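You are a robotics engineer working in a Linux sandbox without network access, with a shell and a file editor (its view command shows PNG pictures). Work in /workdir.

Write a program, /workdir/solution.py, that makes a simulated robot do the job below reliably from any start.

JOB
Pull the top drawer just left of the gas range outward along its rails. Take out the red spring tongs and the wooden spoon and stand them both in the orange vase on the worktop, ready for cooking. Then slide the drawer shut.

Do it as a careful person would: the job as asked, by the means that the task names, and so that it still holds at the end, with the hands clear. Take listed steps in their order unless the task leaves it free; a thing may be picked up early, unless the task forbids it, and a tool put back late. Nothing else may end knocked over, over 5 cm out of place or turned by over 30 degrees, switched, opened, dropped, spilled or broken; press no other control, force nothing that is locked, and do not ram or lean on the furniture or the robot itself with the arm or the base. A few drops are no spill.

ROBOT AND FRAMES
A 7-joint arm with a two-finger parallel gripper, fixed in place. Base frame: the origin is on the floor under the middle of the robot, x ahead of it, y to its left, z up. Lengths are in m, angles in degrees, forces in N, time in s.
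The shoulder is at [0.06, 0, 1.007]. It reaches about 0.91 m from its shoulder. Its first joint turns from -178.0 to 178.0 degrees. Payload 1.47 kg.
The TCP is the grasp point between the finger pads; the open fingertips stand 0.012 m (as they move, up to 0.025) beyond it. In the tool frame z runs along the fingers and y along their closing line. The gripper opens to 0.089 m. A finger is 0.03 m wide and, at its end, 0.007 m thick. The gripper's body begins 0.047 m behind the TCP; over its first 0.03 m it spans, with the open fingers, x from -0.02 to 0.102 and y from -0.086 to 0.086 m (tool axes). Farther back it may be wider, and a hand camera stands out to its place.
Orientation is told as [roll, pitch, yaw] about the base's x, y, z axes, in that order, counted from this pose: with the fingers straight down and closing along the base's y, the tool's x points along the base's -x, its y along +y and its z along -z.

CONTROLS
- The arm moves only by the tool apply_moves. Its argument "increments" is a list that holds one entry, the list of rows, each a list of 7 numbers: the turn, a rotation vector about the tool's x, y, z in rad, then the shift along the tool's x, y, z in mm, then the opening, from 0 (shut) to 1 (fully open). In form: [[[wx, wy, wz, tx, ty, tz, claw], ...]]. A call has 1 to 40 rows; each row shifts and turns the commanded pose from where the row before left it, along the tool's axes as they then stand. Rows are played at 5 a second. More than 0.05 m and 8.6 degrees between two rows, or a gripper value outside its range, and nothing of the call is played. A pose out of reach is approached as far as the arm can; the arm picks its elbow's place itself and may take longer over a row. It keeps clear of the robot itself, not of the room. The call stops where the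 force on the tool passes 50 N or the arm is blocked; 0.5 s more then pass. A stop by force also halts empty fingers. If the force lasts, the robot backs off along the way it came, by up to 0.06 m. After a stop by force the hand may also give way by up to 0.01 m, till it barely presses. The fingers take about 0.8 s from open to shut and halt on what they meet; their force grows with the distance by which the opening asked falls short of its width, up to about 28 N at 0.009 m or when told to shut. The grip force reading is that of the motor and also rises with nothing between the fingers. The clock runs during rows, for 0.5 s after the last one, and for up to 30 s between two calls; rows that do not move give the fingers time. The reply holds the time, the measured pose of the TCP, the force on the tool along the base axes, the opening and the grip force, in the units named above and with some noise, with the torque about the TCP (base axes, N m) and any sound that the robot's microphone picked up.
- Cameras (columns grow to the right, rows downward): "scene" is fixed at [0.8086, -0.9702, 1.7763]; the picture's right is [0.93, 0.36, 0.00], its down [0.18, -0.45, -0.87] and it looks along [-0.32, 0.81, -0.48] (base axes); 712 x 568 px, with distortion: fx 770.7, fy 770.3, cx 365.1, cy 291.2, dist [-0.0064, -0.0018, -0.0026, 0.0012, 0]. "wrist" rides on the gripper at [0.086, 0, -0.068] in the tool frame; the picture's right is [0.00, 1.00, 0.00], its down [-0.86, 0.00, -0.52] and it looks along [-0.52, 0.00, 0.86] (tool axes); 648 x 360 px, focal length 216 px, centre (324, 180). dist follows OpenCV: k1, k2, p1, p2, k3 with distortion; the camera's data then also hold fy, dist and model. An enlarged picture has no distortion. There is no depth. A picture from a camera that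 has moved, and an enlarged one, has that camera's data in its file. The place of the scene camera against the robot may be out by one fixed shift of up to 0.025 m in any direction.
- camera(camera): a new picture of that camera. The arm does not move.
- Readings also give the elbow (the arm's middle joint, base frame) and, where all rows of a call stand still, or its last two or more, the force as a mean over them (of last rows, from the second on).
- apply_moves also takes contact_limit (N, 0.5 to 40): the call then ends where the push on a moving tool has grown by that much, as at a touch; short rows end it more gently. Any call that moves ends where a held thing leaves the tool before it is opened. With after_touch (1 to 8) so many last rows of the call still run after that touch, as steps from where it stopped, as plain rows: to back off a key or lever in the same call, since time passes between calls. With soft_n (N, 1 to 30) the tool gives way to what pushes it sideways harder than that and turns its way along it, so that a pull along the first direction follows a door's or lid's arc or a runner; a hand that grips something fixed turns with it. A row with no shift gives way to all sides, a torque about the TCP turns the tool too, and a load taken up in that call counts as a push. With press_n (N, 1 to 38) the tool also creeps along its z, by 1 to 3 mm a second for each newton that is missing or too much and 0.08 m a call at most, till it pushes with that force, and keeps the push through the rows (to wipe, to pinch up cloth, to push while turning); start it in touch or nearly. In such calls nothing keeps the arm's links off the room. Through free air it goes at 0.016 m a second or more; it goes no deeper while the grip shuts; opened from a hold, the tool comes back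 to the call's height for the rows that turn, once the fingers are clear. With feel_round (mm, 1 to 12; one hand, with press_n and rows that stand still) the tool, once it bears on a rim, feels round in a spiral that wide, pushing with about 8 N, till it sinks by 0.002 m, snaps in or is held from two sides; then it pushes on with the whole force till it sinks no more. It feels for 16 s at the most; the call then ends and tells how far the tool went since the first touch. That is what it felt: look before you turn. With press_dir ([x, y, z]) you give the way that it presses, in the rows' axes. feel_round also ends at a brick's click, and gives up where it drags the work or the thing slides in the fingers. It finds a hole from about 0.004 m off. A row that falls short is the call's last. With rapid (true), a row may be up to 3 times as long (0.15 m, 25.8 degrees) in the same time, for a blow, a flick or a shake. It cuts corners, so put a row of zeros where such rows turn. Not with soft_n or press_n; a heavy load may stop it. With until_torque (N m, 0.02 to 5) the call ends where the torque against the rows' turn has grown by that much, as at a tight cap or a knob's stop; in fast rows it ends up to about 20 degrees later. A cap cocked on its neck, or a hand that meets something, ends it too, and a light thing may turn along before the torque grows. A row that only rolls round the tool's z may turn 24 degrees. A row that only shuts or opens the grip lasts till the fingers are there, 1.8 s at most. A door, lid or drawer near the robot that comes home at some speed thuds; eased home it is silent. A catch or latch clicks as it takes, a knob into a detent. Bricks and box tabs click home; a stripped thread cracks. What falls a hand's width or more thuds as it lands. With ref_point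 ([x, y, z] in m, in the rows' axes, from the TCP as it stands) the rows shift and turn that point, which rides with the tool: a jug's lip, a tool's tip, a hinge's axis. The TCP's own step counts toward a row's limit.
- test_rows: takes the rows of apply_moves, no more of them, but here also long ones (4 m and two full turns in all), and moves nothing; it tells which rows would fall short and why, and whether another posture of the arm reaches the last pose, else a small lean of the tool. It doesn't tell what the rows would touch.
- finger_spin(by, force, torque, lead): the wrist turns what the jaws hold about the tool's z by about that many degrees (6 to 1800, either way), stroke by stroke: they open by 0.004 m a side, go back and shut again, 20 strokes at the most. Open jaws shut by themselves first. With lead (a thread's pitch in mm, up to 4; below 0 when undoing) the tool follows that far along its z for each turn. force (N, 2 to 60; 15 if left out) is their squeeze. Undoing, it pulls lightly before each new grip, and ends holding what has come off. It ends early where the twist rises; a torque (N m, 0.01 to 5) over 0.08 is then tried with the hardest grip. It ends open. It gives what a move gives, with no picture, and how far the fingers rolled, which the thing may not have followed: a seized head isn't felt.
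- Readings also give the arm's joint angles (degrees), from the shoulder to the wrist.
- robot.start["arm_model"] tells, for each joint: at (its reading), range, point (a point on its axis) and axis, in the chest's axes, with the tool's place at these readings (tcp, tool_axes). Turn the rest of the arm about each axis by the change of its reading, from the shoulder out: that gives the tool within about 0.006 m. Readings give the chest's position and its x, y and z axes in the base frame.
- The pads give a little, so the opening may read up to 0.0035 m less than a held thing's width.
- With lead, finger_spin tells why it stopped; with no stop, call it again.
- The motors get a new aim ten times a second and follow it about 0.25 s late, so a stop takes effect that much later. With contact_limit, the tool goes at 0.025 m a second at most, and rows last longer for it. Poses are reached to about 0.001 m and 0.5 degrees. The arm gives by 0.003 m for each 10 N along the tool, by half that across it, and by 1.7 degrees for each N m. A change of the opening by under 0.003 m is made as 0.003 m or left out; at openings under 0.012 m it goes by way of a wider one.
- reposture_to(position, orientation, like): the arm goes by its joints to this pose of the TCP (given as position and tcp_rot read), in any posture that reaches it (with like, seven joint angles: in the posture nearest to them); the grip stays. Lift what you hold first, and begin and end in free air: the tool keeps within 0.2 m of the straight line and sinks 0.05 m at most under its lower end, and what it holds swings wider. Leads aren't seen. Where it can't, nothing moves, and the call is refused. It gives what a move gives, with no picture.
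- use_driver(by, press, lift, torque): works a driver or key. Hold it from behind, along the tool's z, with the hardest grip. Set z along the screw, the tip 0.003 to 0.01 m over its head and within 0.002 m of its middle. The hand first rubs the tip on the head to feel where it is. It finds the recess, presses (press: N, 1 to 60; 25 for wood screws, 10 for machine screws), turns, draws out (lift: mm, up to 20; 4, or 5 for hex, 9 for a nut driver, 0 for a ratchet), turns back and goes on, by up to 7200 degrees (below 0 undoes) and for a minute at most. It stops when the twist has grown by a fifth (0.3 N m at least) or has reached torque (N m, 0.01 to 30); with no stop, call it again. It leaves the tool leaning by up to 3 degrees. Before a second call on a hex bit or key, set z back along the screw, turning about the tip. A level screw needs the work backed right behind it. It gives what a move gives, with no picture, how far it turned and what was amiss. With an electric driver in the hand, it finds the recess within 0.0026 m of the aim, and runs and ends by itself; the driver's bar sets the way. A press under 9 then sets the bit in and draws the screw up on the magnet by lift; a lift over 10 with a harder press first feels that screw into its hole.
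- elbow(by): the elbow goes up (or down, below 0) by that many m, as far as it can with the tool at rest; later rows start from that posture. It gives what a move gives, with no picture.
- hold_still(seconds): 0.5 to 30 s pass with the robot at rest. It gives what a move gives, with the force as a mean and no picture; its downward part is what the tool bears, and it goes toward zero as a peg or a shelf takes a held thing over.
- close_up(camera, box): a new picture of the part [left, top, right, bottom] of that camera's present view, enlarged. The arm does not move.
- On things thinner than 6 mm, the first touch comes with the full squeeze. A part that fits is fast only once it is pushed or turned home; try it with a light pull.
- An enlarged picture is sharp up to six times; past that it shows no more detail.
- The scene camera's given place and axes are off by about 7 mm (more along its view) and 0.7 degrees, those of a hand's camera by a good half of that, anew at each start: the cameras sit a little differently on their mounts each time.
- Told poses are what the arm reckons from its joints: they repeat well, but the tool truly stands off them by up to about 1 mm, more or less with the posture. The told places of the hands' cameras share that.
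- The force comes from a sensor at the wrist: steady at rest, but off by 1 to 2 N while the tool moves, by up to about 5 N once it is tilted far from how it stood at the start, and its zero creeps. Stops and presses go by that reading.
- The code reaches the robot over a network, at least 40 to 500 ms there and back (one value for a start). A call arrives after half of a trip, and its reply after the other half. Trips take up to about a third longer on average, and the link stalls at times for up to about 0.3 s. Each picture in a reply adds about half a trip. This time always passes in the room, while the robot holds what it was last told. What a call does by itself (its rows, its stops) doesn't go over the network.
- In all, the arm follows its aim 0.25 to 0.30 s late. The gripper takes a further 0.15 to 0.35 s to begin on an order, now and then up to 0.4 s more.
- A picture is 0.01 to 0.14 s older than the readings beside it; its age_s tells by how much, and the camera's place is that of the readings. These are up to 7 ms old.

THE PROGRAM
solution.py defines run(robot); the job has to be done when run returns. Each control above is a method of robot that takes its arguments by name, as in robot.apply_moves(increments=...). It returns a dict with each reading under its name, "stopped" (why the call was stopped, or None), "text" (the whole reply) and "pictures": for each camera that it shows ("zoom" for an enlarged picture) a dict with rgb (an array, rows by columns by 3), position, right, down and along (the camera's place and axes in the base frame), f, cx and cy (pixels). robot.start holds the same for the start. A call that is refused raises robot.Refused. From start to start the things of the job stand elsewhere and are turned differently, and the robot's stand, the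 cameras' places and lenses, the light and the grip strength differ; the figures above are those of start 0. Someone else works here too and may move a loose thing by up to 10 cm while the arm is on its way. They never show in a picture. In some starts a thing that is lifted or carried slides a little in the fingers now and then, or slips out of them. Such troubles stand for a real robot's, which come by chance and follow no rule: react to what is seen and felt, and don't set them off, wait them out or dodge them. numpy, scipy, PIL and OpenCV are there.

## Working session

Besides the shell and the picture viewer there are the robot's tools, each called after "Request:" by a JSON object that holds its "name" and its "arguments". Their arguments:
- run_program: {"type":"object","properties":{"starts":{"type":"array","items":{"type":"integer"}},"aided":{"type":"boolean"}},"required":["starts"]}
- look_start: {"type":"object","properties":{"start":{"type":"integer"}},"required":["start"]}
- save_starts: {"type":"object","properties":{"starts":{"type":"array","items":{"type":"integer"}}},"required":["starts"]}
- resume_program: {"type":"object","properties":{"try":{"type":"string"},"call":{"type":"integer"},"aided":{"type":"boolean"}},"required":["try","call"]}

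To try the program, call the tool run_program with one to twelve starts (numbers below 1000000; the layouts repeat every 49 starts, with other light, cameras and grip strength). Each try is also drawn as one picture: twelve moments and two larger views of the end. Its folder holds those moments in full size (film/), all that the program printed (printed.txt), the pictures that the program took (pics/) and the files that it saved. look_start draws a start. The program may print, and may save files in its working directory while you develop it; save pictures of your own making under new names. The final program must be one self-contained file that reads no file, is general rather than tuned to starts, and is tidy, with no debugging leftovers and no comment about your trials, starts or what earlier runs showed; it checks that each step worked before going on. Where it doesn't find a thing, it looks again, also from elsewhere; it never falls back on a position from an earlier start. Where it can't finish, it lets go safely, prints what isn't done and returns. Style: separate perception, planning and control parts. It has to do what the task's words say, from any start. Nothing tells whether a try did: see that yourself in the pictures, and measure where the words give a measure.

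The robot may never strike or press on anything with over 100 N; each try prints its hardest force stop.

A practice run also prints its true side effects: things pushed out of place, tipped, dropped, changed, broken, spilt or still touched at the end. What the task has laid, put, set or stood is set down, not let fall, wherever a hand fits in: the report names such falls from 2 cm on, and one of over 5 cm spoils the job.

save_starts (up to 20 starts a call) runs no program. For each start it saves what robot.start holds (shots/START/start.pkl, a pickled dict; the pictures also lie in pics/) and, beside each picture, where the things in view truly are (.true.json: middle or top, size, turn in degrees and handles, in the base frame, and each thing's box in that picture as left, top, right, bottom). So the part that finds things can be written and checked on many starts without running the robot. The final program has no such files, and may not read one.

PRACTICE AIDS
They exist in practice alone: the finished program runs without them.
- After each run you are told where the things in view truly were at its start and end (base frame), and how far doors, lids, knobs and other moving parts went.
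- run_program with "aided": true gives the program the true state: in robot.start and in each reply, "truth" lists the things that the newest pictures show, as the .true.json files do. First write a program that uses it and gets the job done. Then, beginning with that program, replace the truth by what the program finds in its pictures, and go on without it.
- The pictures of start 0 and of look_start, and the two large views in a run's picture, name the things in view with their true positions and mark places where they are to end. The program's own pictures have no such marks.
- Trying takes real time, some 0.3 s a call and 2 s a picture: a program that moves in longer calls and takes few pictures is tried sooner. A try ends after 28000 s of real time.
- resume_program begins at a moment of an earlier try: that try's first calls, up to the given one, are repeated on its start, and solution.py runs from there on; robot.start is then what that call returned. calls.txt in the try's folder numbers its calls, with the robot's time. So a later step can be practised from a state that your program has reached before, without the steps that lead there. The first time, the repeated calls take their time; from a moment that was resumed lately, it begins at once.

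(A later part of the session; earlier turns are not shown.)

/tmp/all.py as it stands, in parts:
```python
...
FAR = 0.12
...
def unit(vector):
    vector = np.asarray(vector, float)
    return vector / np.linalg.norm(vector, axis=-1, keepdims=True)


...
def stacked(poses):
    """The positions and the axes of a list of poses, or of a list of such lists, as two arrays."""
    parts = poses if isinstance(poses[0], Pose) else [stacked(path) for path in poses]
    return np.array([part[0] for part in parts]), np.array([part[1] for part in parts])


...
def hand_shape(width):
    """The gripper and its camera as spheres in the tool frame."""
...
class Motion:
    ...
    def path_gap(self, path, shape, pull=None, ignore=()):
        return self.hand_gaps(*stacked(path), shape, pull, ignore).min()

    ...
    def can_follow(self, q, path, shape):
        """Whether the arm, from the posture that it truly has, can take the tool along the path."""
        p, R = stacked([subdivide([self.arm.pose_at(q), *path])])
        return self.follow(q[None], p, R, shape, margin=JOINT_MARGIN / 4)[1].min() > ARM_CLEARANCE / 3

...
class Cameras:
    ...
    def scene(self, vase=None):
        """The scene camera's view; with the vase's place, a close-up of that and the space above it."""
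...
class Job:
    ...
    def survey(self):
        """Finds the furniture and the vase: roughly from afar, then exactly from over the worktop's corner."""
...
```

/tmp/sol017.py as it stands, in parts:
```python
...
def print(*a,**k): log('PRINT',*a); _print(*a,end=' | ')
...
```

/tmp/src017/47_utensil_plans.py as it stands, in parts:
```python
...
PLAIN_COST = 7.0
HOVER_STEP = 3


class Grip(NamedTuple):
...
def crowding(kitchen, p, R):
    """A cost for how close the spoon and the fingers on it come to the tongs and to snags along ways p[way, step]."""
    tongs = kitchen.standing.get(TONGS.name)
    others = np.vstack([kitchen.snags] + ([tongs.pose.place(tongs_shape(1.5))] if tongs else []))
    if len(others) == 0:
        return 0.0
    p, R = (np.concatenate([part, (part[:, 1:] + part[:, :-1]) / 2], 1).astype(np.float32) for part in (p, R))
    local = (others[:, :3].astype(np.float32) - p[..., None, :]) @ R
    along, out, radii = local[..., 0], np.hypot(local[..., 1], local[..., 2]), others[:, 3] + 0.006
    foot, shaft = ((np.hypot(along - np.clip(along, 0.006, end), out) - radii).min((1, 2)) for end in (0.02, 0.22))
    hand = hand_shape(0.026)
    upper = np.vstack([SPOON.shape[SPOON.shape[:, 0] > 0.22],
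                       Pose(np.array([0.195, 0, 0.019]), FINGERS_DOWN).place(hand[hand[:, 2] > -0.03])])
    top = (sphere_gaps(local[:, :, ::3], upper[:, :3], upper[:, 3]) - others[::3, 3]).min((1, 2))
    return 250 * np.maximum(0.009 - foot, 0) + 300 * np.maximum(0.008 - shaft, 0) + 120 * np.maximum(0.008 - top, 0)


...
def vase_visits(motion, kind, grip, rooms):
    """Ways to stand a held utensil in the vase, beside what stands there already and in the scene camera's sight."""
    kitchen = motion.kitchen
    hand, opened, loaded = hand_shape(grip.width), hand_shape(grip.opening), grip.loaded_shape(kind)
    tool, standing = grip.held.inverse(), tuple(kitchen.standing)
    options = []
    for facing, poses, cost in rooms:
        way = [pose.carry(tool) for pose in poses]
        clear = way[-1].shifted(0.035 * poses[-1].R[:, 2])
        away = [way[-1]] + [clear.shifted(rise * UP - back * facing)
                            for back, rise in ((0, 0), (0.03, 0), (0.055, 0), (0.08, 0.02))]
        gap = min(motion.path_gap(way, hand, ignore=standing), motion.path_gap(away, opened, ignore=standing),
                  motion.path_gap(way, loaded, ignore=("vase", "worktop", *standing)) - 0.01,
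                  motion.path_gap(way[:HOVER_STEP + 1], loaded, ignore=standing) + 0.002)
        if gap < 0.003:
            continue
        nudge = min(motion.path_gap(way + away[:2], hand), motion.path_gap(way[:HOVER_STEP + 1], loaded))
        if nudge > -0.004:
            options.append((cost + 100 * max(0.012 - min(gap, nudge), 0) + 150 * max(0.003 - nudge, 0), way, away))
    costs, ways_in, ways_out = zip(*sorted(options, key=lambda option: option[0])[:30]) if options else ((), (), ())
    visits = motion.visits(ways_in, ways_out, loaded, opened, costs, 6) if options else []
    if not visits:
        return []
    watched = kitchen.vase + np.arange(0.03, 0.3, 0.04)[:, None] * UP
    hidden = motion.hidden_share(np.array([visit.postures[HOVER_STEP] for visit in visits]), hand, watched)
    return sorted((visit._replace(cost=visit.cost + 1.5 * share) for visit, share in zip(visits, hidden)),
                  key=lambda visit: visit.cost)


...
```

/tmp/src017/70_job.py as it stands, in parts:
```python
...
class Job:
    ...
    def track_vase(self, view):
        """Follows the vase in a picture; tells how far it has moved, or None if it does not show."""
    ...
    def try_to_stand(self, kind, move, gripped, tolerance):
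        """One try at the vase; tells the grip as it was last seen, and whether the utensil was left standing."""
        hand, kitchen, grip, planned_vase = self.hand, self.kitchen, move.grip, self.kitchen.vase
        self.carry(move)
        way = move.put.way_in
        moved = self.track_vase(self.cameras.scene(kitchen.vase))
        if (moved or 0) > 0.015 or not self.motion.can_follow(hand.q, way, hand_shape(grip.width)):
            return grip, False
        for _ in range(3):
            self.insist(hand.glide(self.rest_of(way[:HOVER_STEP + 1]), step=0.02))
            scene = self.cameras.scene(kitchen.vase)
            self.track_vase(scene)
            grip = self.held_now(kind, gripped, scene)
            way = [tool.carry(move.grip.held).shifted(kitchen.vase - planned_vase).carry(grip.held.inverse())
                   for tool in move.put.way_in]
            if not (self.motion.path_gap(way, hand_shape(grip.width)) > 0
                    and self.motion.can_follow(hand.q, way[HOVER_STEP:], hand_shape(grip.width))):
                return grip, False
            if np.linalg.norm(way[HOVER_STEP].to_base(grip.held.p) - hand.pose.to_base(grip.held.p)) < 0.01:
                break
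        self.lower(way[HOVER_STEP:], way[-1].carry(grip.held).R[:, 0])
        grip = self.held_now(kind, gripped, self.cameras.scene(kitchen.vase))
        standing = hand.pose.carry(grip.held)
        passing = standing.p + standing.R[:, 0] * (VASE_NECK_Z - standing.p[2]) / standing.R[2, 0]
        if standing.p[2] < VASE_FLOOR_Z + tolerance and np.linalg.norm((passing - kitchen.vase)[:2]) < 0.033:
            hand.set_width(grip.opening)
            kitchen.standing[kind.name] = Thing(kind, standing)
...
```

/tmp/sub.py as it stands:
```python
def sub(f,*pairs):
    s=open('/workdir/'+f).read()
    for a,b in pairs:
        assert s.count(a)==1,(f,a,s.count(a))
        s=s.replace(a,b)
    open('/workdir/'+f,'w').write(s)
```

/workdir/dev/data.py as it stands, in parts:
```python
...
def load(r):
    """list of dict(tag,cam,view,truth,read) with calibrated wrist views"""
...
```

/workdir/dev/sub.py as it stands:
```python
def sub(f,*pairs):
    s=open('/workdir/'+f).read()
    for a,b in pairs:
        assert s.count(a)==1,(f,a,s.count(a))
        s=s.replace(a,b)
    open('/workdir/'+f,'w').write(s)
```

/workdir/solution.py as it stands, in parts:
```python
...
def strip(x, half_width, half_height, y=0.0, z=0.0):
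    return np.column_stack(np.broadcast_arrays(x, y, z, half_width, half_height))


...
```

```bash
cd /workdir; cat dev/spy.py; cat dev/p9.py; cat dev/states.py; cat runs/017_start85/calls.log | cut -c1-220 | grep -v "^ *[0-9]* *apply_moves\|reposture" | tail -80
```

```text
import pickle as _pickle, time as _time
_LOG=[]
def log(*a): _LOG.append(' '.join(str(x) for x in a))
class Spy:
    """dev only: logs every call"""
    def __init__(s,robot):
        s._r=robot; s.start=robot.start; s.Refused=robot.Refused; s.log=[('start',{},robot.start)]; s.truth={}; s._t(robot.start); s.n=0; s.cpu=_time.process_time()
    def _t(s,rep):
        for t in rep.get('truth',[]) or []: s.truth[t['name']]=t
    def __getattr__(s,name):
        f=getattr(s._r,name)
        def g(**kw):
            cpu=_time.process_time()-s.cpu
            try: rep=f(**kw)
            except s.Refused as e:
                log('  REFUSED',name,e,np.round(kw.get('like',[]),0)); raise
            s.cpu=_time.process_time()
            s.n+=1; s._t(rep); s.log.append((name,kw,rep))
            if 'position' in rep and name not in('camera','close_up'):
                log('  #%d %s t%.0f'%(s.n,name[:5],rep['t']),'cpu%.0f'%cpu if cpu>2 else '',rep['position'],'F',rep['force'],'T',rep['torque'] if 'contact_limit' in kw else '','w',rep['grip_width'],'q',np.round(rep['joint angles']).astype(int).tolist(),('dq%.0f'%np.abs(np.array(kw['like'])-rep['joint angles']).max()) if 'like' in kw else '',{k:v for k,v in kw.items() if k in('contact_limit','soft_n')} or '','STOP '+rep['stopped'][:110] if rep['stopped'] else '',[l for l in rep['text'].split('\n') if 'sound' in l or 'heard' in l] or '')
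            return rep
        return g
    def save(s):
        _pickle.dump(s.log,open('log.pkl','wb')); open('calls.log','w').write('\n'.join(_LOG)+'\n')

# ---- dev tracing only (truth is read for the log, never used by the program)
def true_thing(T,kind):
    t=T.get(kind.name)
    if not t: return None
    a=np.radians(t['yaw']); c=np.array(t['centre'])
    if kind is TONGS:
        h=np.array(t['handles'][0]); s=np.sign((h-c)@heading(a+np.pi/2))
        c=c+s*.0125*heading(a+np.pi/2)-.009*heading(a)
    return Thing.lying(kind,c,a,WORKTOP_Z if c[2]>.9 else TRAY_FLOOR_Z)
def gdesc(g):
    c=g.tool.p+g.tool.R[:,2]*g.tool.p[2]/-g.tool.R[2,2]; z=g.held.R[:,0]
    return 'L%.0f t%.0f c%d r%.0f'%(c[0]*1e3,np.degrees(np.arcsin(-z[2])),np.sign(z[0]),np.degrees(np.arccos(np.clip(g.tool.R[:,1]@g.held.R[1],-1,1))))
def mm(x): return np.round(np.array(x)*1000).astype(int).tolist()
_print=print
def print(*a,**k): log('PRINT',*a); _print(*a,end=' | ')
def _wrap(cls,name,after=None,before=None):
    f=getattr(cls,name)
    def g(s,*a,**k):
        log('>',name,*([before(s,*a)] if before else []))
        try: r=f(s,*a,**k)
        except (Mishap,Trouble) as e: log('<',name,'RAISES',e); raise
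        if after:
            try: log('<',name,after(s,r,*a))
            except Exception as e: log('<',name,'logerr',repr(e))
        return r
    setattr(cls,name,g)
def _T(s): return s.hand.robot.truth
def _a_survey(s,r):
    k=s.kitchen; d=_T(s)['pan cabinet right drawer']; u=-unit(d['axis'])
    return 'kitchen err',mm(k.frame.to_local(d['handles'][0])[:2]),round(np.degrees(np.cross(u,k.u)[2]),2),'vase',mm((k.vase-_T(s)['vase']['centre'])[:2]),'cal',s.cameras.calibrated,'cam',mm(s.cameras.wrist_error),'scene',mm(s.cameras.scene_offset)
def _a_look(s,r,support,wanted):
    k=s.kitchen; out=[support,'pull %.3f true %.3f'%(k.pull,_T(s)['pan cabinet right drawer']['now'])]
    for n,th in k.lying.items():
        t=true_thing(_T(s),th.kind); e=t.pose.to_local(th.ends)-[[0,0,0],[th.kind.length,0,0]]
        out.append('%s %s tilt%s at %s'%(n[:3],mm([e[0,0],e[0,1],e[1,1]]),_T(s)[n]['tilt'],np.round(k.frame.to_local(t.ends)[:,:2].ravel(),2).tolist()))
    return 'FOUND' if r else 'NONE',out
def _b_carry(s,thing,move):
    d=('stand' if not move.laid else 'lay' if move.carry else 'drag')+' '+gdesc(move.grip); _print(thing.kind.name[0].upper()+':'+d.split(' c')[0],end=' '); return thing.kind.name,d,'cost %.1f %.1f'%(move.pick.cost,move.put.cost)
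def _a_held(s,r,kind,grip,scene):
    tool=s.hand.pose; p=tool.carry(r.held); t=_T(s)[kind.name]
    return 'UNSURE' if r is grip else '','foot moved',mm(r.held.p-grip.held.p),'foot-vase',mm(p.p-s.kitchen.vase),'true handle in model',mm(p.to_local(t['handles'][0])),'true foot z',t['foot_top_z'][0]
def _a_check(s,r,*a):
    k=s.kitchen; return [(n[:3],'foot',mm(th.pose.p-k.vase),'handle',mm(th.pose.to_local(_T(s)[n]['handles'][0])),_T(s)[n]['foot_top_z']) for n,th in k.standing.items()]
_wrap(Job,'survey',_a_survey); _wrap(Job,'look_over',_a_look); _wrap(Job,'carry_out',None,_b_carry); _wrap(Job,'held_now',_a_held); _wrap(Job,'check_vase',_a_check)
_wrap(Job,'aim',lambda s,r,*a:mm(r)); _wrap(Job,'track_vase',lambda s,r,*a:(r and round(r,3),mm((s.kitchen.vase-_T(s)['vase']['centre'])[:2])))
_wrap(Job,'slide_once',lambda s,r,p:'goal %.3f pull %.3f'%(p.goal,s.kitchen.pull)); _wrap(Job,'try_to_stand',lambda s,r,*a:(r[1],r[1] or _print('(retry)',end=' '))[0])
for _n in ('lift','lay','drag','set_aside','withdraw','press_home','lower','find_drawer'): _wrap(Job,_n)
_STATES=[]
def _state(what,k,q,**more):
    pl=lambda D:{n:(t.pose.p,t.pose.R) for n,t in D.items()}
    _STATES.append(dict(what=what,place=k.place,vase=k.vase,pull=k.pull,lying=pl(k.lying),standing=pl(k.standing),snags=k.snags,q=q,line=len(_LOG),**more))
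_nm=UtensilPlanner.next_move
def _nm2(s,now,thing):
    _state('move',s.motion.kitchen,now,kind=thing.kind.name); r=_nm(s,now,thing); _STATES[-1]['ok']=bool(r); return r
UtensilPlanner.next_move=_nm2
_sh=stand_held
def stand_held(m,now,kind,grip):
    _state('held',m.kitchen,now,kind=kind.name,grip=(tuple(grip.tool),tuple(grip.held),*grip[2:])); r=_sh(m,now,kind,grip); _STATES[-1]['ok']=bool(r); return r
_run=run
def run(robot):
    robot=Spy(robot)
    try: _run(robot)
    except Exception:
        import traceback; log(traceback.format_exc()); _print(traceback.format_exc()[-700:])
    finally: robot.save(); _pickle.dump(_STATES,open('states.pkl','wb'))
exec(open('/workdir/dev/cases.py').read())
KINDS={k.name:k for k in (TONGS,SPOON,TURNER)}
def states(run): return pickle.load(open(f'/workdir/runs/{run}/states.pkl','rb'))
def restore(run,S):
    s=int(run.split('start')[1]); st=start_of(s%49); k=Kitchen(S['place'],S['vase']); k.pull=S['pull']; k.snags=S['snags']
    k.lying={n:Thing(KINDS[n],Pose(*p)) for n,p in S['lying'].items()}; k.standing={n:Thing(KINDS[n],Pose(*p)) for n,p in S['standing'].items()}
    m=Motion(Arm(st),k,np.array(st['pictures']['scene']['position'])); g=S.get('grip')
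    return k,m,S['q'],KINDS[S['kind']],g and Grip(Pose(*g[0]),Pose(*g[1]),*g[2:])
  #231 repos t540  [0.6545, 0.2459, 1.0172] F [0.1, 0.4, -0.1] T  w 0.0263 q [-5, 50, 60, 53, -41, 95, -96] dq3   
> aim
< aim [1, 1, 0]
  #233 apply t544  [0.6545, 0.2468, 0.9753] F [0.2, 0.2, -0.1] T [-0.01, 0.02, 0.01] w 0.0263 q [-9, 50, 60, 62, -41, 88, -95]  {'contact_limit': 10}  
> aim
< aim [1, 1, 0]
  #235 apply t548  [0.656, 0.2472, 0.9388] F [0.1, 0.4, 0.3] T [-0.04, 0.03, 0.0] w 0.0263 q [-10, 51, 59, 67, -42, 83, -94]  {'contact_limit': 3} STOP stopped in row 4: the force on the tool changed by as much as was as
  #236 apply t549  [0.656, 0.2472, 0.9388] F [0.2, 0.4, 0.1] T  w 0.0263 q [-10, 51, 59, 67, -42, 83, -94]    
  #237 apply t550  [0.656, 0.2474, 0.9394] F [0.1, 0.4, 0.0] T  w 0.0111 q [-10, 51, 59, 67, -42, 83, -94]    
> lift
  #238 apply t556  [0.6531, 0.2459, 1.035] F [0.1, 0.4, -0.6] T [-0.05, -0.01, 0.0] w 0.0111 q [-3, 48, 58, 50, -39, 96, -98]  {'contact_limit': 10}  
> try_to_stand
  #239 repos t557  [0.7031, 0.3082, 1.2234] F [0.4, 1.1, -0.6] T  w 0.0111 q [16, 29, 37, 69, -88, 75, -88] dq1   
  #240 repos t559  [0.6794, 0.3493, 1.3002] F [0.6, 1.1, -0.3] T  w 0.0111 q [22, 22, 30, 76, -103, 67, -84] dq1   
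> track_vase
< track_vase (np.float64(0.005), [3, 2])
  #242 apply t561  [0.7661, 0.327, 1.3001] F [0.1, 1.4, -0.5] T  w 0.0111 q [21, 36, 27, 56, -105, 59, -91]    
> track_vase
< track_vase (np.float64(0.004), [3, 2])
> held_now
< held_now ('', 'foot moved', [1, 0, -9], 'foot-vase', [-1, -5, 195], 'true handle in model', [92, 0, -6], 'true foot z', 1.111)
< try_to_stand False
> try_to_stand
  #245 repos t569 cpu5 [0.7327, 0.3891, 1.2976] F [0.6, -0.1, -0.3] T  w 0.0111 q [25, 35, 28, 58, -105, 58, -92] dq2   
  #246 repos t570  [0.6805, 0.3483, 1.3] F [0.6, 1.0, -0.1] T  w 0.0111 q [2, 26, 56, 80, -115, 70, -84] dq4   
> track_vase
< track_vase (np.float64(0.005), [3, 2])
  #248 apply t573  [0.7677, 0.3253, 1.3006] F [0.1, 1.8, 0.1] T  w 0.0111 q [7, 39, 50, 62, -121, 62, -90]    
> track_vase
< track_vase (np.float64(0.004), [3, 2])
> held_now
< held_now ('', 'foot moved', [1, 2, -7], 'foot-vase', [11, -6, 197], 'true handle in model', [91, -1, -6], 'true foot z', 1.112)
< try_to_stand False
> try_to_stand
  #251 repos t580 cpu5 [0.7465, 0.3328, 1.3317] F [0.6, 1.5, -0.1] T  w 0.0111 q [8, 36, 50, 62, -121, 63, -90] dq2   
  #252 repos t582  [0.6807, 0.3481, 1.3001] F [0.3, 1.5, -0.3] T  w 0.0107 q [29, 18, 17, 79, -101, 58, -82] dq1   
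> track_vase
< track_vase (np.float64(0.004), [3, 2])
  #254 apply t584  [0.7683, 0.3248, 1.3006] F [-0.3, 1.8, 0.1] T  w 0.0107 q [25, 32, 15, 59, -101, 51, -88]    
> track_vase
< track_vase (np.float64(0.004), [3, 2])
> held_now
< held_now ('', 'foot moved', [2, 2, -5], 'foot-vase', [10, -7, 195], 'true handle in model', [92, -1, -5], 'true foot z', 1.111)
> lower
  #257 apply t596  [0.7678, 0.3251, 1.1058] F [-0.8, 2.5, -0.9] T [0.09, 0.11, -0.22] w 0.0107 q [31, 37, 8, 80, -117, 61, -59]  {'contact_limit': 3} STOP stopped in row 13: the force on the tool changed by as much as wa
> held_now
< held_now ('UNSURE', 'foot moved', [0, 0, 0], 'foot-vase', [21, -22, 4], 'true handle in model', [92, 0, -1], 'true foot z', 0.918)
  #260 apply t599  [0.7679, 0.3254, 1.1073] F [0.0, 2.9, -0.1] T  w 0.0255 q [31, 37, 8, 80, -117, 61, -59]    
  #261 apply t601  [0.6569, 0.3545, 1.1248] F [0.4, 1.2, 0.2] T  w 0.0255 q [38, 23, 10, 99, -112, 71, -58]    
< try_to_stand True
> check_vase
  #262 apply t603  [0.6571, 0.3545, 1.125] F [0.6, 1.3, 0.0] T  w 0.0884 q [38, 23, 10, 99, -112, 71, -58]    
  #263 repos t606  [0.668, 0.4075, 1.2802] F [0.0, 1.3, 0.6] T  w 0.0884 q [42, 20, -21, 74, -103, -10, -19] dq3   
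  #264 repos t608  [0.6466, 0.2062, 1.189] F [0.3, 0.2, 0.3] T  w 0.0884 q [31, 23, -43, 78, -102, -58, 7] dq2   
> track_vase
< track_vase (np.float64(0.003), [1, 3])
< check_vase [('ton', 'foot', [-33, -31, 5], 'handle', [116, 0, -6], [0.921, 1.194]), ('woo', 'foot', [34, -14, 8], 'handle', [87, -7, 6], [0.911, 1.207])]
> slide_once
  #267 apply t615 cpu5 [0.6461, 0.2068, 1.1891] F [0.1, 1.1, 0.9] T  w 0.0355 q [31, 23, -43, 78, -102, -58, 7]    
  #268 repos t618  [0.5967, -0.0222, 1.0266] F [-0.5, 0.7, 0.3] T  w 0.0355 q [5, 22, -37, 98, -114, -62, -13] dq1   
  #269 repos t619  [0.4366, -0.136, 0.918] F [0.0, 0.6, 0.4] T  w 0.0355 q [-19, 21, -32, 118, -124, -68, -33] dq0   
  #270 repos t621  [0.3929, -0.1345, 0.8878] F [-0.1, 0.7, 0.4] T  w 0.0355 q [-22, 22, -33, 124, -127, -67, -44] dq1   
  #271 repos t623  [0.2935, -0.0832, 0.8449] F [0.2, 0.5, 0.5] T  w 0.0355 q [-36, 25, -24, 137, -135, -67, -60] dq0   
  #272 apply t624  [0.3027, -0.055, 0.8161] F [0.2, 0.5, 0.6] T  w 0.0355 q [-35, 28, -21, 140, -130, -62, -63]    
  #273 apply t626  [0.3082, -0.0348, 0.7956] F [0.5, 0.4, 0.9] T [-0.12, 0.07, 0.03] w 0.0355 q [-35, 30, -18, 142, -126, -58, -67]  {'contact_limit': 8}  
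  #274 apply t628  [0.3085, -0.0346, 0.7965] F [2.3, 2.1, 3.2] T  w 0.0118 q [-35, 30, -18, 142, -126, -58, -67]    
  #275 apply t633  [0.5696, 0.2262, 0.7962] F [-6.6, -3.0, 5.5] T  w 0.0118 q [1, 47, 0, 99, -109, -47, -20]    
> press_home
  #276 apply t635  [0.5814, 0.2381, 0.7961] F [-2.3, 1.9, 2.2] T [-0.23, -0.04, -0.02] w 0.0118 q [3, 49, -1, 94, -109, -47, -17]  {'contact_limit': 10} STOP stopped in row 6: the force on the tool changed by as much as 
  #277 apply t637  [0.5815, 0.2382, 0.796] F [-1.9, 2.1, 1.7] T [-0.05, 0.17, -0.01] w 0.0118 q [3, 48, -1, 94, -109, -47, -16]  {'contact_limit': 16} STOP stopped in row 3: the force on the tool changed by as much as wa
  #278 apply t638  [0.5828, 0.2373, 0.7952] F [0.0, 0.6, 0.4] T  w 0.0355 q [2, 48, 0, 95, -108, -46, -17]    
  #279 apply t640  [0.5681, 0.1894, 0.8445] F [0.1, 0.7, 0.7] T  w 0.0352 q [0, 40, -3, 100, -112, -51, -16]    
< slide_once goal 0.000 pull 0.000
> withdraw
  #280 repos t641  [0.584, 0.1649, 0.8806] F [0.1, 0.4, 0.4] T  w 0.0352 q [-5, 37, -2, 99, -114, -53, -15] dq1   
  #281 repos t642  [0.6482, 0.1232, 0.9825] F [-0.2, 1.6, 0.1] T  w 0.0355 q [-9, 29, -1, 95, -110, -48, -22] dq2   
  #282 repos t644  [0.7523, 0.1569, 1.178] F [-0.3, 1.4, -0.1] T  w 0.0355 q [8, 14, -4, 94, -86, -5, -51] dq1   
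  #283 repos t646  [0.6921, 0.1299, 1.3199] F [0.2, 1.0, -0.1] T  w 0.0355 q [14, 0, 4, 91, -61, 36, -80] dq13   
  #284 repos t648  [0.2948, 0.1245, 1.2759] F [0.1, 0.2, 0.2] T  w 0.0355 q [64, -28, -19, 87, -10, 119, -138] dq2   
PRINT Done: the tongs and the spoon stand in the vase, and the drawer is shut.
```

```bash
cd /workdir; cat dev/plan_all.py; cat dev/cases.py
```

```text
exec(open('/workdir/dev/cases.py').read())
for s in map(int,sys.argv[1:]):
    k,m,T,q,d=case(s); out=[]; 
    for kind in (TONGS,SPOON):
        t0=time.time(); P=UtensilPlanner(m,kind); th=T[kind.name]; msg=[]
        for _ in range(5):
            mv=P.next_move(q,th)
            if not mv: P.widen(); msg.append("(wide)"); mv=P.next_move(q,th)
            if not mv: msg.append("NONE"); break
            msg.append(('stand' if not mv.laid else 'lay' if mv.carry else 'drag')+' '+gdesc(mv.grip)+' %.1f/%.1f'%(mv.pick.cost,mv.put.cost)); q=mv.put.last
            if not mv.laid:
                p=mv.put.way_in[-1].carry(mv.grip.held); k.standing[kind.name]=Thing(kind,p)
                w=k.vase+np.arange(.03,.3,.04)[:,None]*UP; msg.append('hid%.1f'%m.hidden_share(mv.put.postures[HOVER_STEP][None],hand_shape(.01),w)[0]); break
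            th=mv.laid; k.lying[kind.name]=th
        out.append('%s %.0fs: '%(kind.name[0],time.time()-t0)+', '.join(msg))
        del k.lying[kind.name]
    print(s,' | '.join(out),flush=True)
exec(open('/workdir/dev/lib.py').read())
import time
SUR={int(k):v for k,v in json.load(open('/workdir/dev/survey.json')).items()}
def case(s):
    k=true_kitchen(s); st=start_of(s%49); arm=Arm(st); m=Motion(arm,k,np.array(st['pictures']['scene']['position'])); k.pull=min(.39,widest_pull(k,.006))
    d=SUR.get(s)
    if not d or 'tongs' not in d:
        keys=[x for x in sorted(SUR) if 'tongs' in SUR[x]]; d=SUR[keys[s%len(keys)]]
    T={}
    for kind in (TONGS,SPOON,TURNER):
        u,v,yaw=d[kind.name]; a=k.angle+np.radians(yaw); c=k.at(u-k.pull,v,0)
        if kind is TONGS: c=c-.014*heading(a+np.pi/2)-.0065*heading(a)
        T[kind.name]=Thing.lying(kind,c,a,TRAY_FLOOR_Z); k.lying[kind.name]=T[kind.name]
    return k,m,T,np.radians(st['joint angles']),d
def gdesc(g):
    c=g.tool.p+g.tool.R[:,2]*g.tool.p[2]/-g.tool.R[2,2]
    return 'L%.3f y%+.2f tilt%+.0f cam%+d roll%+.0f'%(c[0],c[1],np.degrees(np.arcsin(-g.tool.R[0,2])),np.sign(g.tool.R[0,0]),np.degrees(np.arctan2(g.tool.R[1,2],-g.tool.R[2,2])))
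def gdesc(g):
    c=g.tool.p+g.tool.R[:,2]*g.tool.p[2]/-g.tool.R[2,2]; z=g.held.R[:,0]
    return 'L%.0f y%.0f t%.0f c%d r%.0f'%(c[0]*1e3,c[1]*1e3,np.degrees(np.arcsin(-z[2])),np.sign(z[0]),np.degrees(np.arccos(np.clip(g.tool.R[:,1]@g.held.R[1],-1,1))))
```

```bash
cd /workdir; cat > /tmp/e1.py <<'EOF'
exec(open('/workdir/dev/sub.py').read())
sub('src/70_job.py',
('''            if not (self.motion.path_gap(way, hand_shape(grip.width)) > 0
                    and self.motion.can_follow(hand.q, way[HOVER_STEP:], hand_shape(grip.width))):
                return grip, False
''','''            if not (self.motion.path_gap(way, shape, ignore=tuple(kitchen.standing)) > 0
                    and self.motion.path_gap(way, shape) > -NUDGE - 0.002
                    and self.motion.can_follow(hand.q, way[HOVER_STEP:], shape)):
                return grip, False
'''),
('''        way = move.put.way_in
        moved = self.track_vase(self.cameras.scene(kitchen.vase))
        if (moved or 0) > 0.015 or not self.motion.can_follow(hand.q, way, hand_shape(grip.width)):
''','''        way, shape = move.put.way_in, hand_shape(grip.width)
        moved = self.track_vase(self.cameras.scene(kitchen.vase))
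        if (moved or 0) > 0.015 or not self.motion.can_follow(hand.q, way, shape):
'''))
sub('src/47_utensil_plans.py',
('''HOVER_STEP = 3
''','''HOVER_STEP = 3
NUDGE = 0.004
'''),
('if nudge > -0.004:','if nudge > -NUDGE:'),
('''    return 250 * np.maximum(0.009 - foot, 0) + 300 * np.maximum(0.008 - shaft, 0) + 120 * np.maximum(0.008 - top, 0)
''','''    feet = np.linalg.norm((ends - tongs.pose.p)[:, :2], axis=1) if tongs else FAR
    return (250 * np.maximum(0.009 - foot, 0) + 300 * np.maximum(0.008 - shaft, 0) + 120 * np.maximum(0.008 - top, 0)
            + 60 * np.maximum(0.04 - feet, 0))
'''),
('''    p, R = (np.concatenate([part, (part[:, 1:]''','''    ends = p[:, -1]
    p, R = (np.concatenate([part, (part[:, 1:]'''),
('''    return sorted((visit._replace(cost=visit.cost + 1.5 * share) for visit, share in zip(visits, hidden)),
                  key=lambda visit: visit.cost)
''','''    p, R = stacked([visit.way_in[HOVER_STEP] for visit in visits])
    end_on = np.maximum(0.5 - np.abs((unit(p - motion.scene_camera) * R[:, :, 1]).sum(1)), 0)
    return sorted((visit._replace(cost=visit.cost + cost) for visit, cost in zip(visits, 1.5 * (hidden + end_on))),
                  key=lambda visit: visit.cost)
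'''))
EOF
python3 /tmp/e1.py; ./build.sh; export OMP_NUM_THREADS=1; timeout 500 python3 /tmp/t_rooms.py | cut -c1-220
```

```text
2473 solution.py
start107 4.0s t-0 c-1 7/7/2 c1.5 | t-0 c1 7/7/2 c1.5 | - | - | t20 c-1 8/7/2 c1.1 | t20 c1 8/7/2 c1.1
start112 4.0s t-0 c-1 5/5/2 c3.6 | t-0 c1 5/5/2 c3.8 | - | - | t20 c-1 2/2/4 c2.8 | t20 c1 2/2/4 c2.8
start118 4.0s t-0 c-1 8/8/5 c0.9 | t-0 c1 8/8/5 c0.9 | - | - | t20 c-1 8/8/6 c0.7 | t20 c1 8/8/6 c0.7
start124 3.9s t-0 c-1 6/5/1 c3.2 | t-0 c1 7/7/3 c3.5 | - | - | t20 c-1 7/7/5 c2.5 | t20 c1 6/6/5 c1.9
start127 3.9s t-0 c-1 8/8/3 c1.5 | t-0 c1 8/8/3 c1.5 | - | - | t20 c-1 6/6/6 c0.8 | t20 c1 6/6/6 c0.8
start128 3.9s t-0 c-1 8/8/1 c1.4 | t-0 c1 8/8/1 c1.4 | - | - | t20 c-1 6/6/5 c1.1 | t20 c1 6/6/5 c1.1
start129 3.9s t-0 c-1 9/8/4 c2.6 | t-0 c1 9/8/4 c2.9 | - | - | t20 c-1 6/6/5 c1.0 | t20 c1 6/6/5 c1.0
start131 4.0s t-0 c-1 6/6/4 c1.9 | t-0 c1 6/6/4 c1.9 | - | - | t20 c-1 6/6/7 c1.6 | t20 c1 6/6/7 c1.6
start133 3.8s t-0 c-1 8/8/2 c2.4 | t-0 c1 8/8/1 c2.7 | - | - | t20 c-1 8/8/4 c1.9 | t20 c1 6/6/6 c1.7
```

```bash
cd /workdir; python3 - <<'EOF'
import json
S=json.load(open('dev/survey.json'))
for k in ('13','44','14','18'): print(k,S.get(k))
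print(sorted(map(int,S)))
EOF
ls runs | grep -E "start(13|44|62|93)$"; cat shots/13/*.true.json | head -c 2500
```

```text
13 {'pull': 0.1569, 'tongs': [0.361, -0.075, 0], 'wooden spoon': [0.355, 0.02, 0], 'turner': [0.355, 0.11, 0]}
44 {'pull': 0.2028, 'tongs': [0.247, -0.143, 167], 'wooden spoon': [0.258, 0.01, 1], 'turner': [0.233, 0.11, 0]}
14 {'pull': 0.2568, 'tongs': [0.301, -0.085, 172], 'wooden spoon': [0.289, 0.02, 0], 'turner': [0.289, 0.11, 0]}
18 {'pull': 0.2599, 'tongs': [0.278, -0.087, 179], 'wooden spoon': [0.262, -0.021, 0], 'turner': [0.262, 0.069, 0]}
[0, 1, 2, 3, 4, 5, 6, 7, 8, 10, 11, 12, 13, 14, 15, 16, 17, 18, 19, 20, 21, 22, 23, 24, 25, 26, 27, 28, 34, 37, 41, 43, 44, 45]
008_start44
009_start13cat: 'shots/13/*.true.json': No such file or directory
```

```bash
cd /workdir; cat > dev/lint.py <<'EOF'
import ast,sys,re,collections
src=open('/workdir/solution.py').read(); tree=ast.parse(src)
names=collections.Counter(re.findall(r'[A-Za-z_]\w*',src))
for n in ast.walk(tree):
    if isinstance(n,(ast.FunctionDef,ast.ClassDef)) and names[n.name]<2 and n.name not in('run','__init__'): print('unused def',n.name)
    if isinstance(n,(ast.Import,ast.ImportFrom)):
        for a in n.names:
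            if names[a.asname or a.name]<2: print('unused import',a.name)
    if isinstance(n,ast.FunctionDef):
        loads={x.id for x in ast.walk(n) if isinstance(x,ast.Name) and isinstance(x.ctx,ast.Load)}
        for x in ast.walk(n):
            if isinstance(x,ast.Name) and isinstance(x.ctx,ast.Store) and x.id not in loads and x.id!='_': print('unused local',n.name,x.id)
        for a in n.args.args:
            if a.arg not in loads and a.arg not in('self','cls'): print('unused arg',n.name,a.arg)
        if n.end_lineno-n.lineno>32: print('long',n.name,n.end_lineno-n.lineno)
for n in tree.body:
    if isinstance(n,ast.Assign):
        for x in ast.walk(n):
            if isinstance(x,ast.Name) and isinstance(x.ctx,ast.Store) and names[x.id]<2: print('unused const',x.id)
attrs=collections.Counter(x.attr for x in ast.walk(tree) if isinstance(x,ast.Attribute) and isinstance(x.ctx,ast.Load))
for x in ast.walk(tree):
    if isinstance(x,ast.Attribute) and isinstance(x.ctx,ast.Store) and not attrs[x.attr]: print('unused attr',x.attr)
import glob
for f in sorted(glob.glob('/workdir/src/*.py')):
    for i,l in enumerate(open(f),1):
        if len(l.rstrip('\n'))>120: print(f[13:],i,len(l)-1,l.strip()[:50])
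EOF
python3 dev/lint.py
```

```text
long way_up 34
long route 33
long try_to_stand 33
30_view.py 105 121 rings = np.array([[vase + (radius + 0.004) * headi
30_view.py 112 121 self.cover_boxes(kitchen.frame.shifted(-kitchen.pu
30_view.py 224 131 error = error + search(lambda changes: score(error
32_room.py 91 132 + facing * (np.clip(np.minimum(5 * front, 2.5 - 2.
32_room.py 121 135 place = place + search(lambda shifts: steps(place 
34_things.py 39 124 ends = [(x, side * tongs_spread(x), 0, way, 1.5) f
34_things.py 45 122 return Looks([strip(np.arange(0.015, 0.12, 0.008),
34_things.py 234 131 guesses = [np.zeros(3)] + [Matcher(kind, [view]).f
34_things.py 265 126 start = matcher.fit(lambda numbers: standing_poses
34_things.py 281 131 sightings = [matcher.refine(posing, trial + matche
42_views.py 51 130 return [([(u + back, v + aside, z + rise) for back
45_drawer_plans.py 71 121 best = costs[k], Slide(postures[chosen[k], 0], pat
45_drawer_plans.py 78 123 for part, grips, opening in (("bar", bar_grips(kit
47_utensil_plans.py 45 121 single = [(side * spread, side * TONGS_SPLAY, min(
47_utensil_plans.py 146 122 backs, heights, shares = np.array([(0.09, hover, 0
47_utensil_plans.py 401 125 grips[:] = sorted((other._replace(cost=other.cost 
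60_control.py 115 121 view = View(self.robot.close_up(camera="scene", bo
70_job.py 368 123 move = next(filter(None, (lay_held(self.motion, se
```

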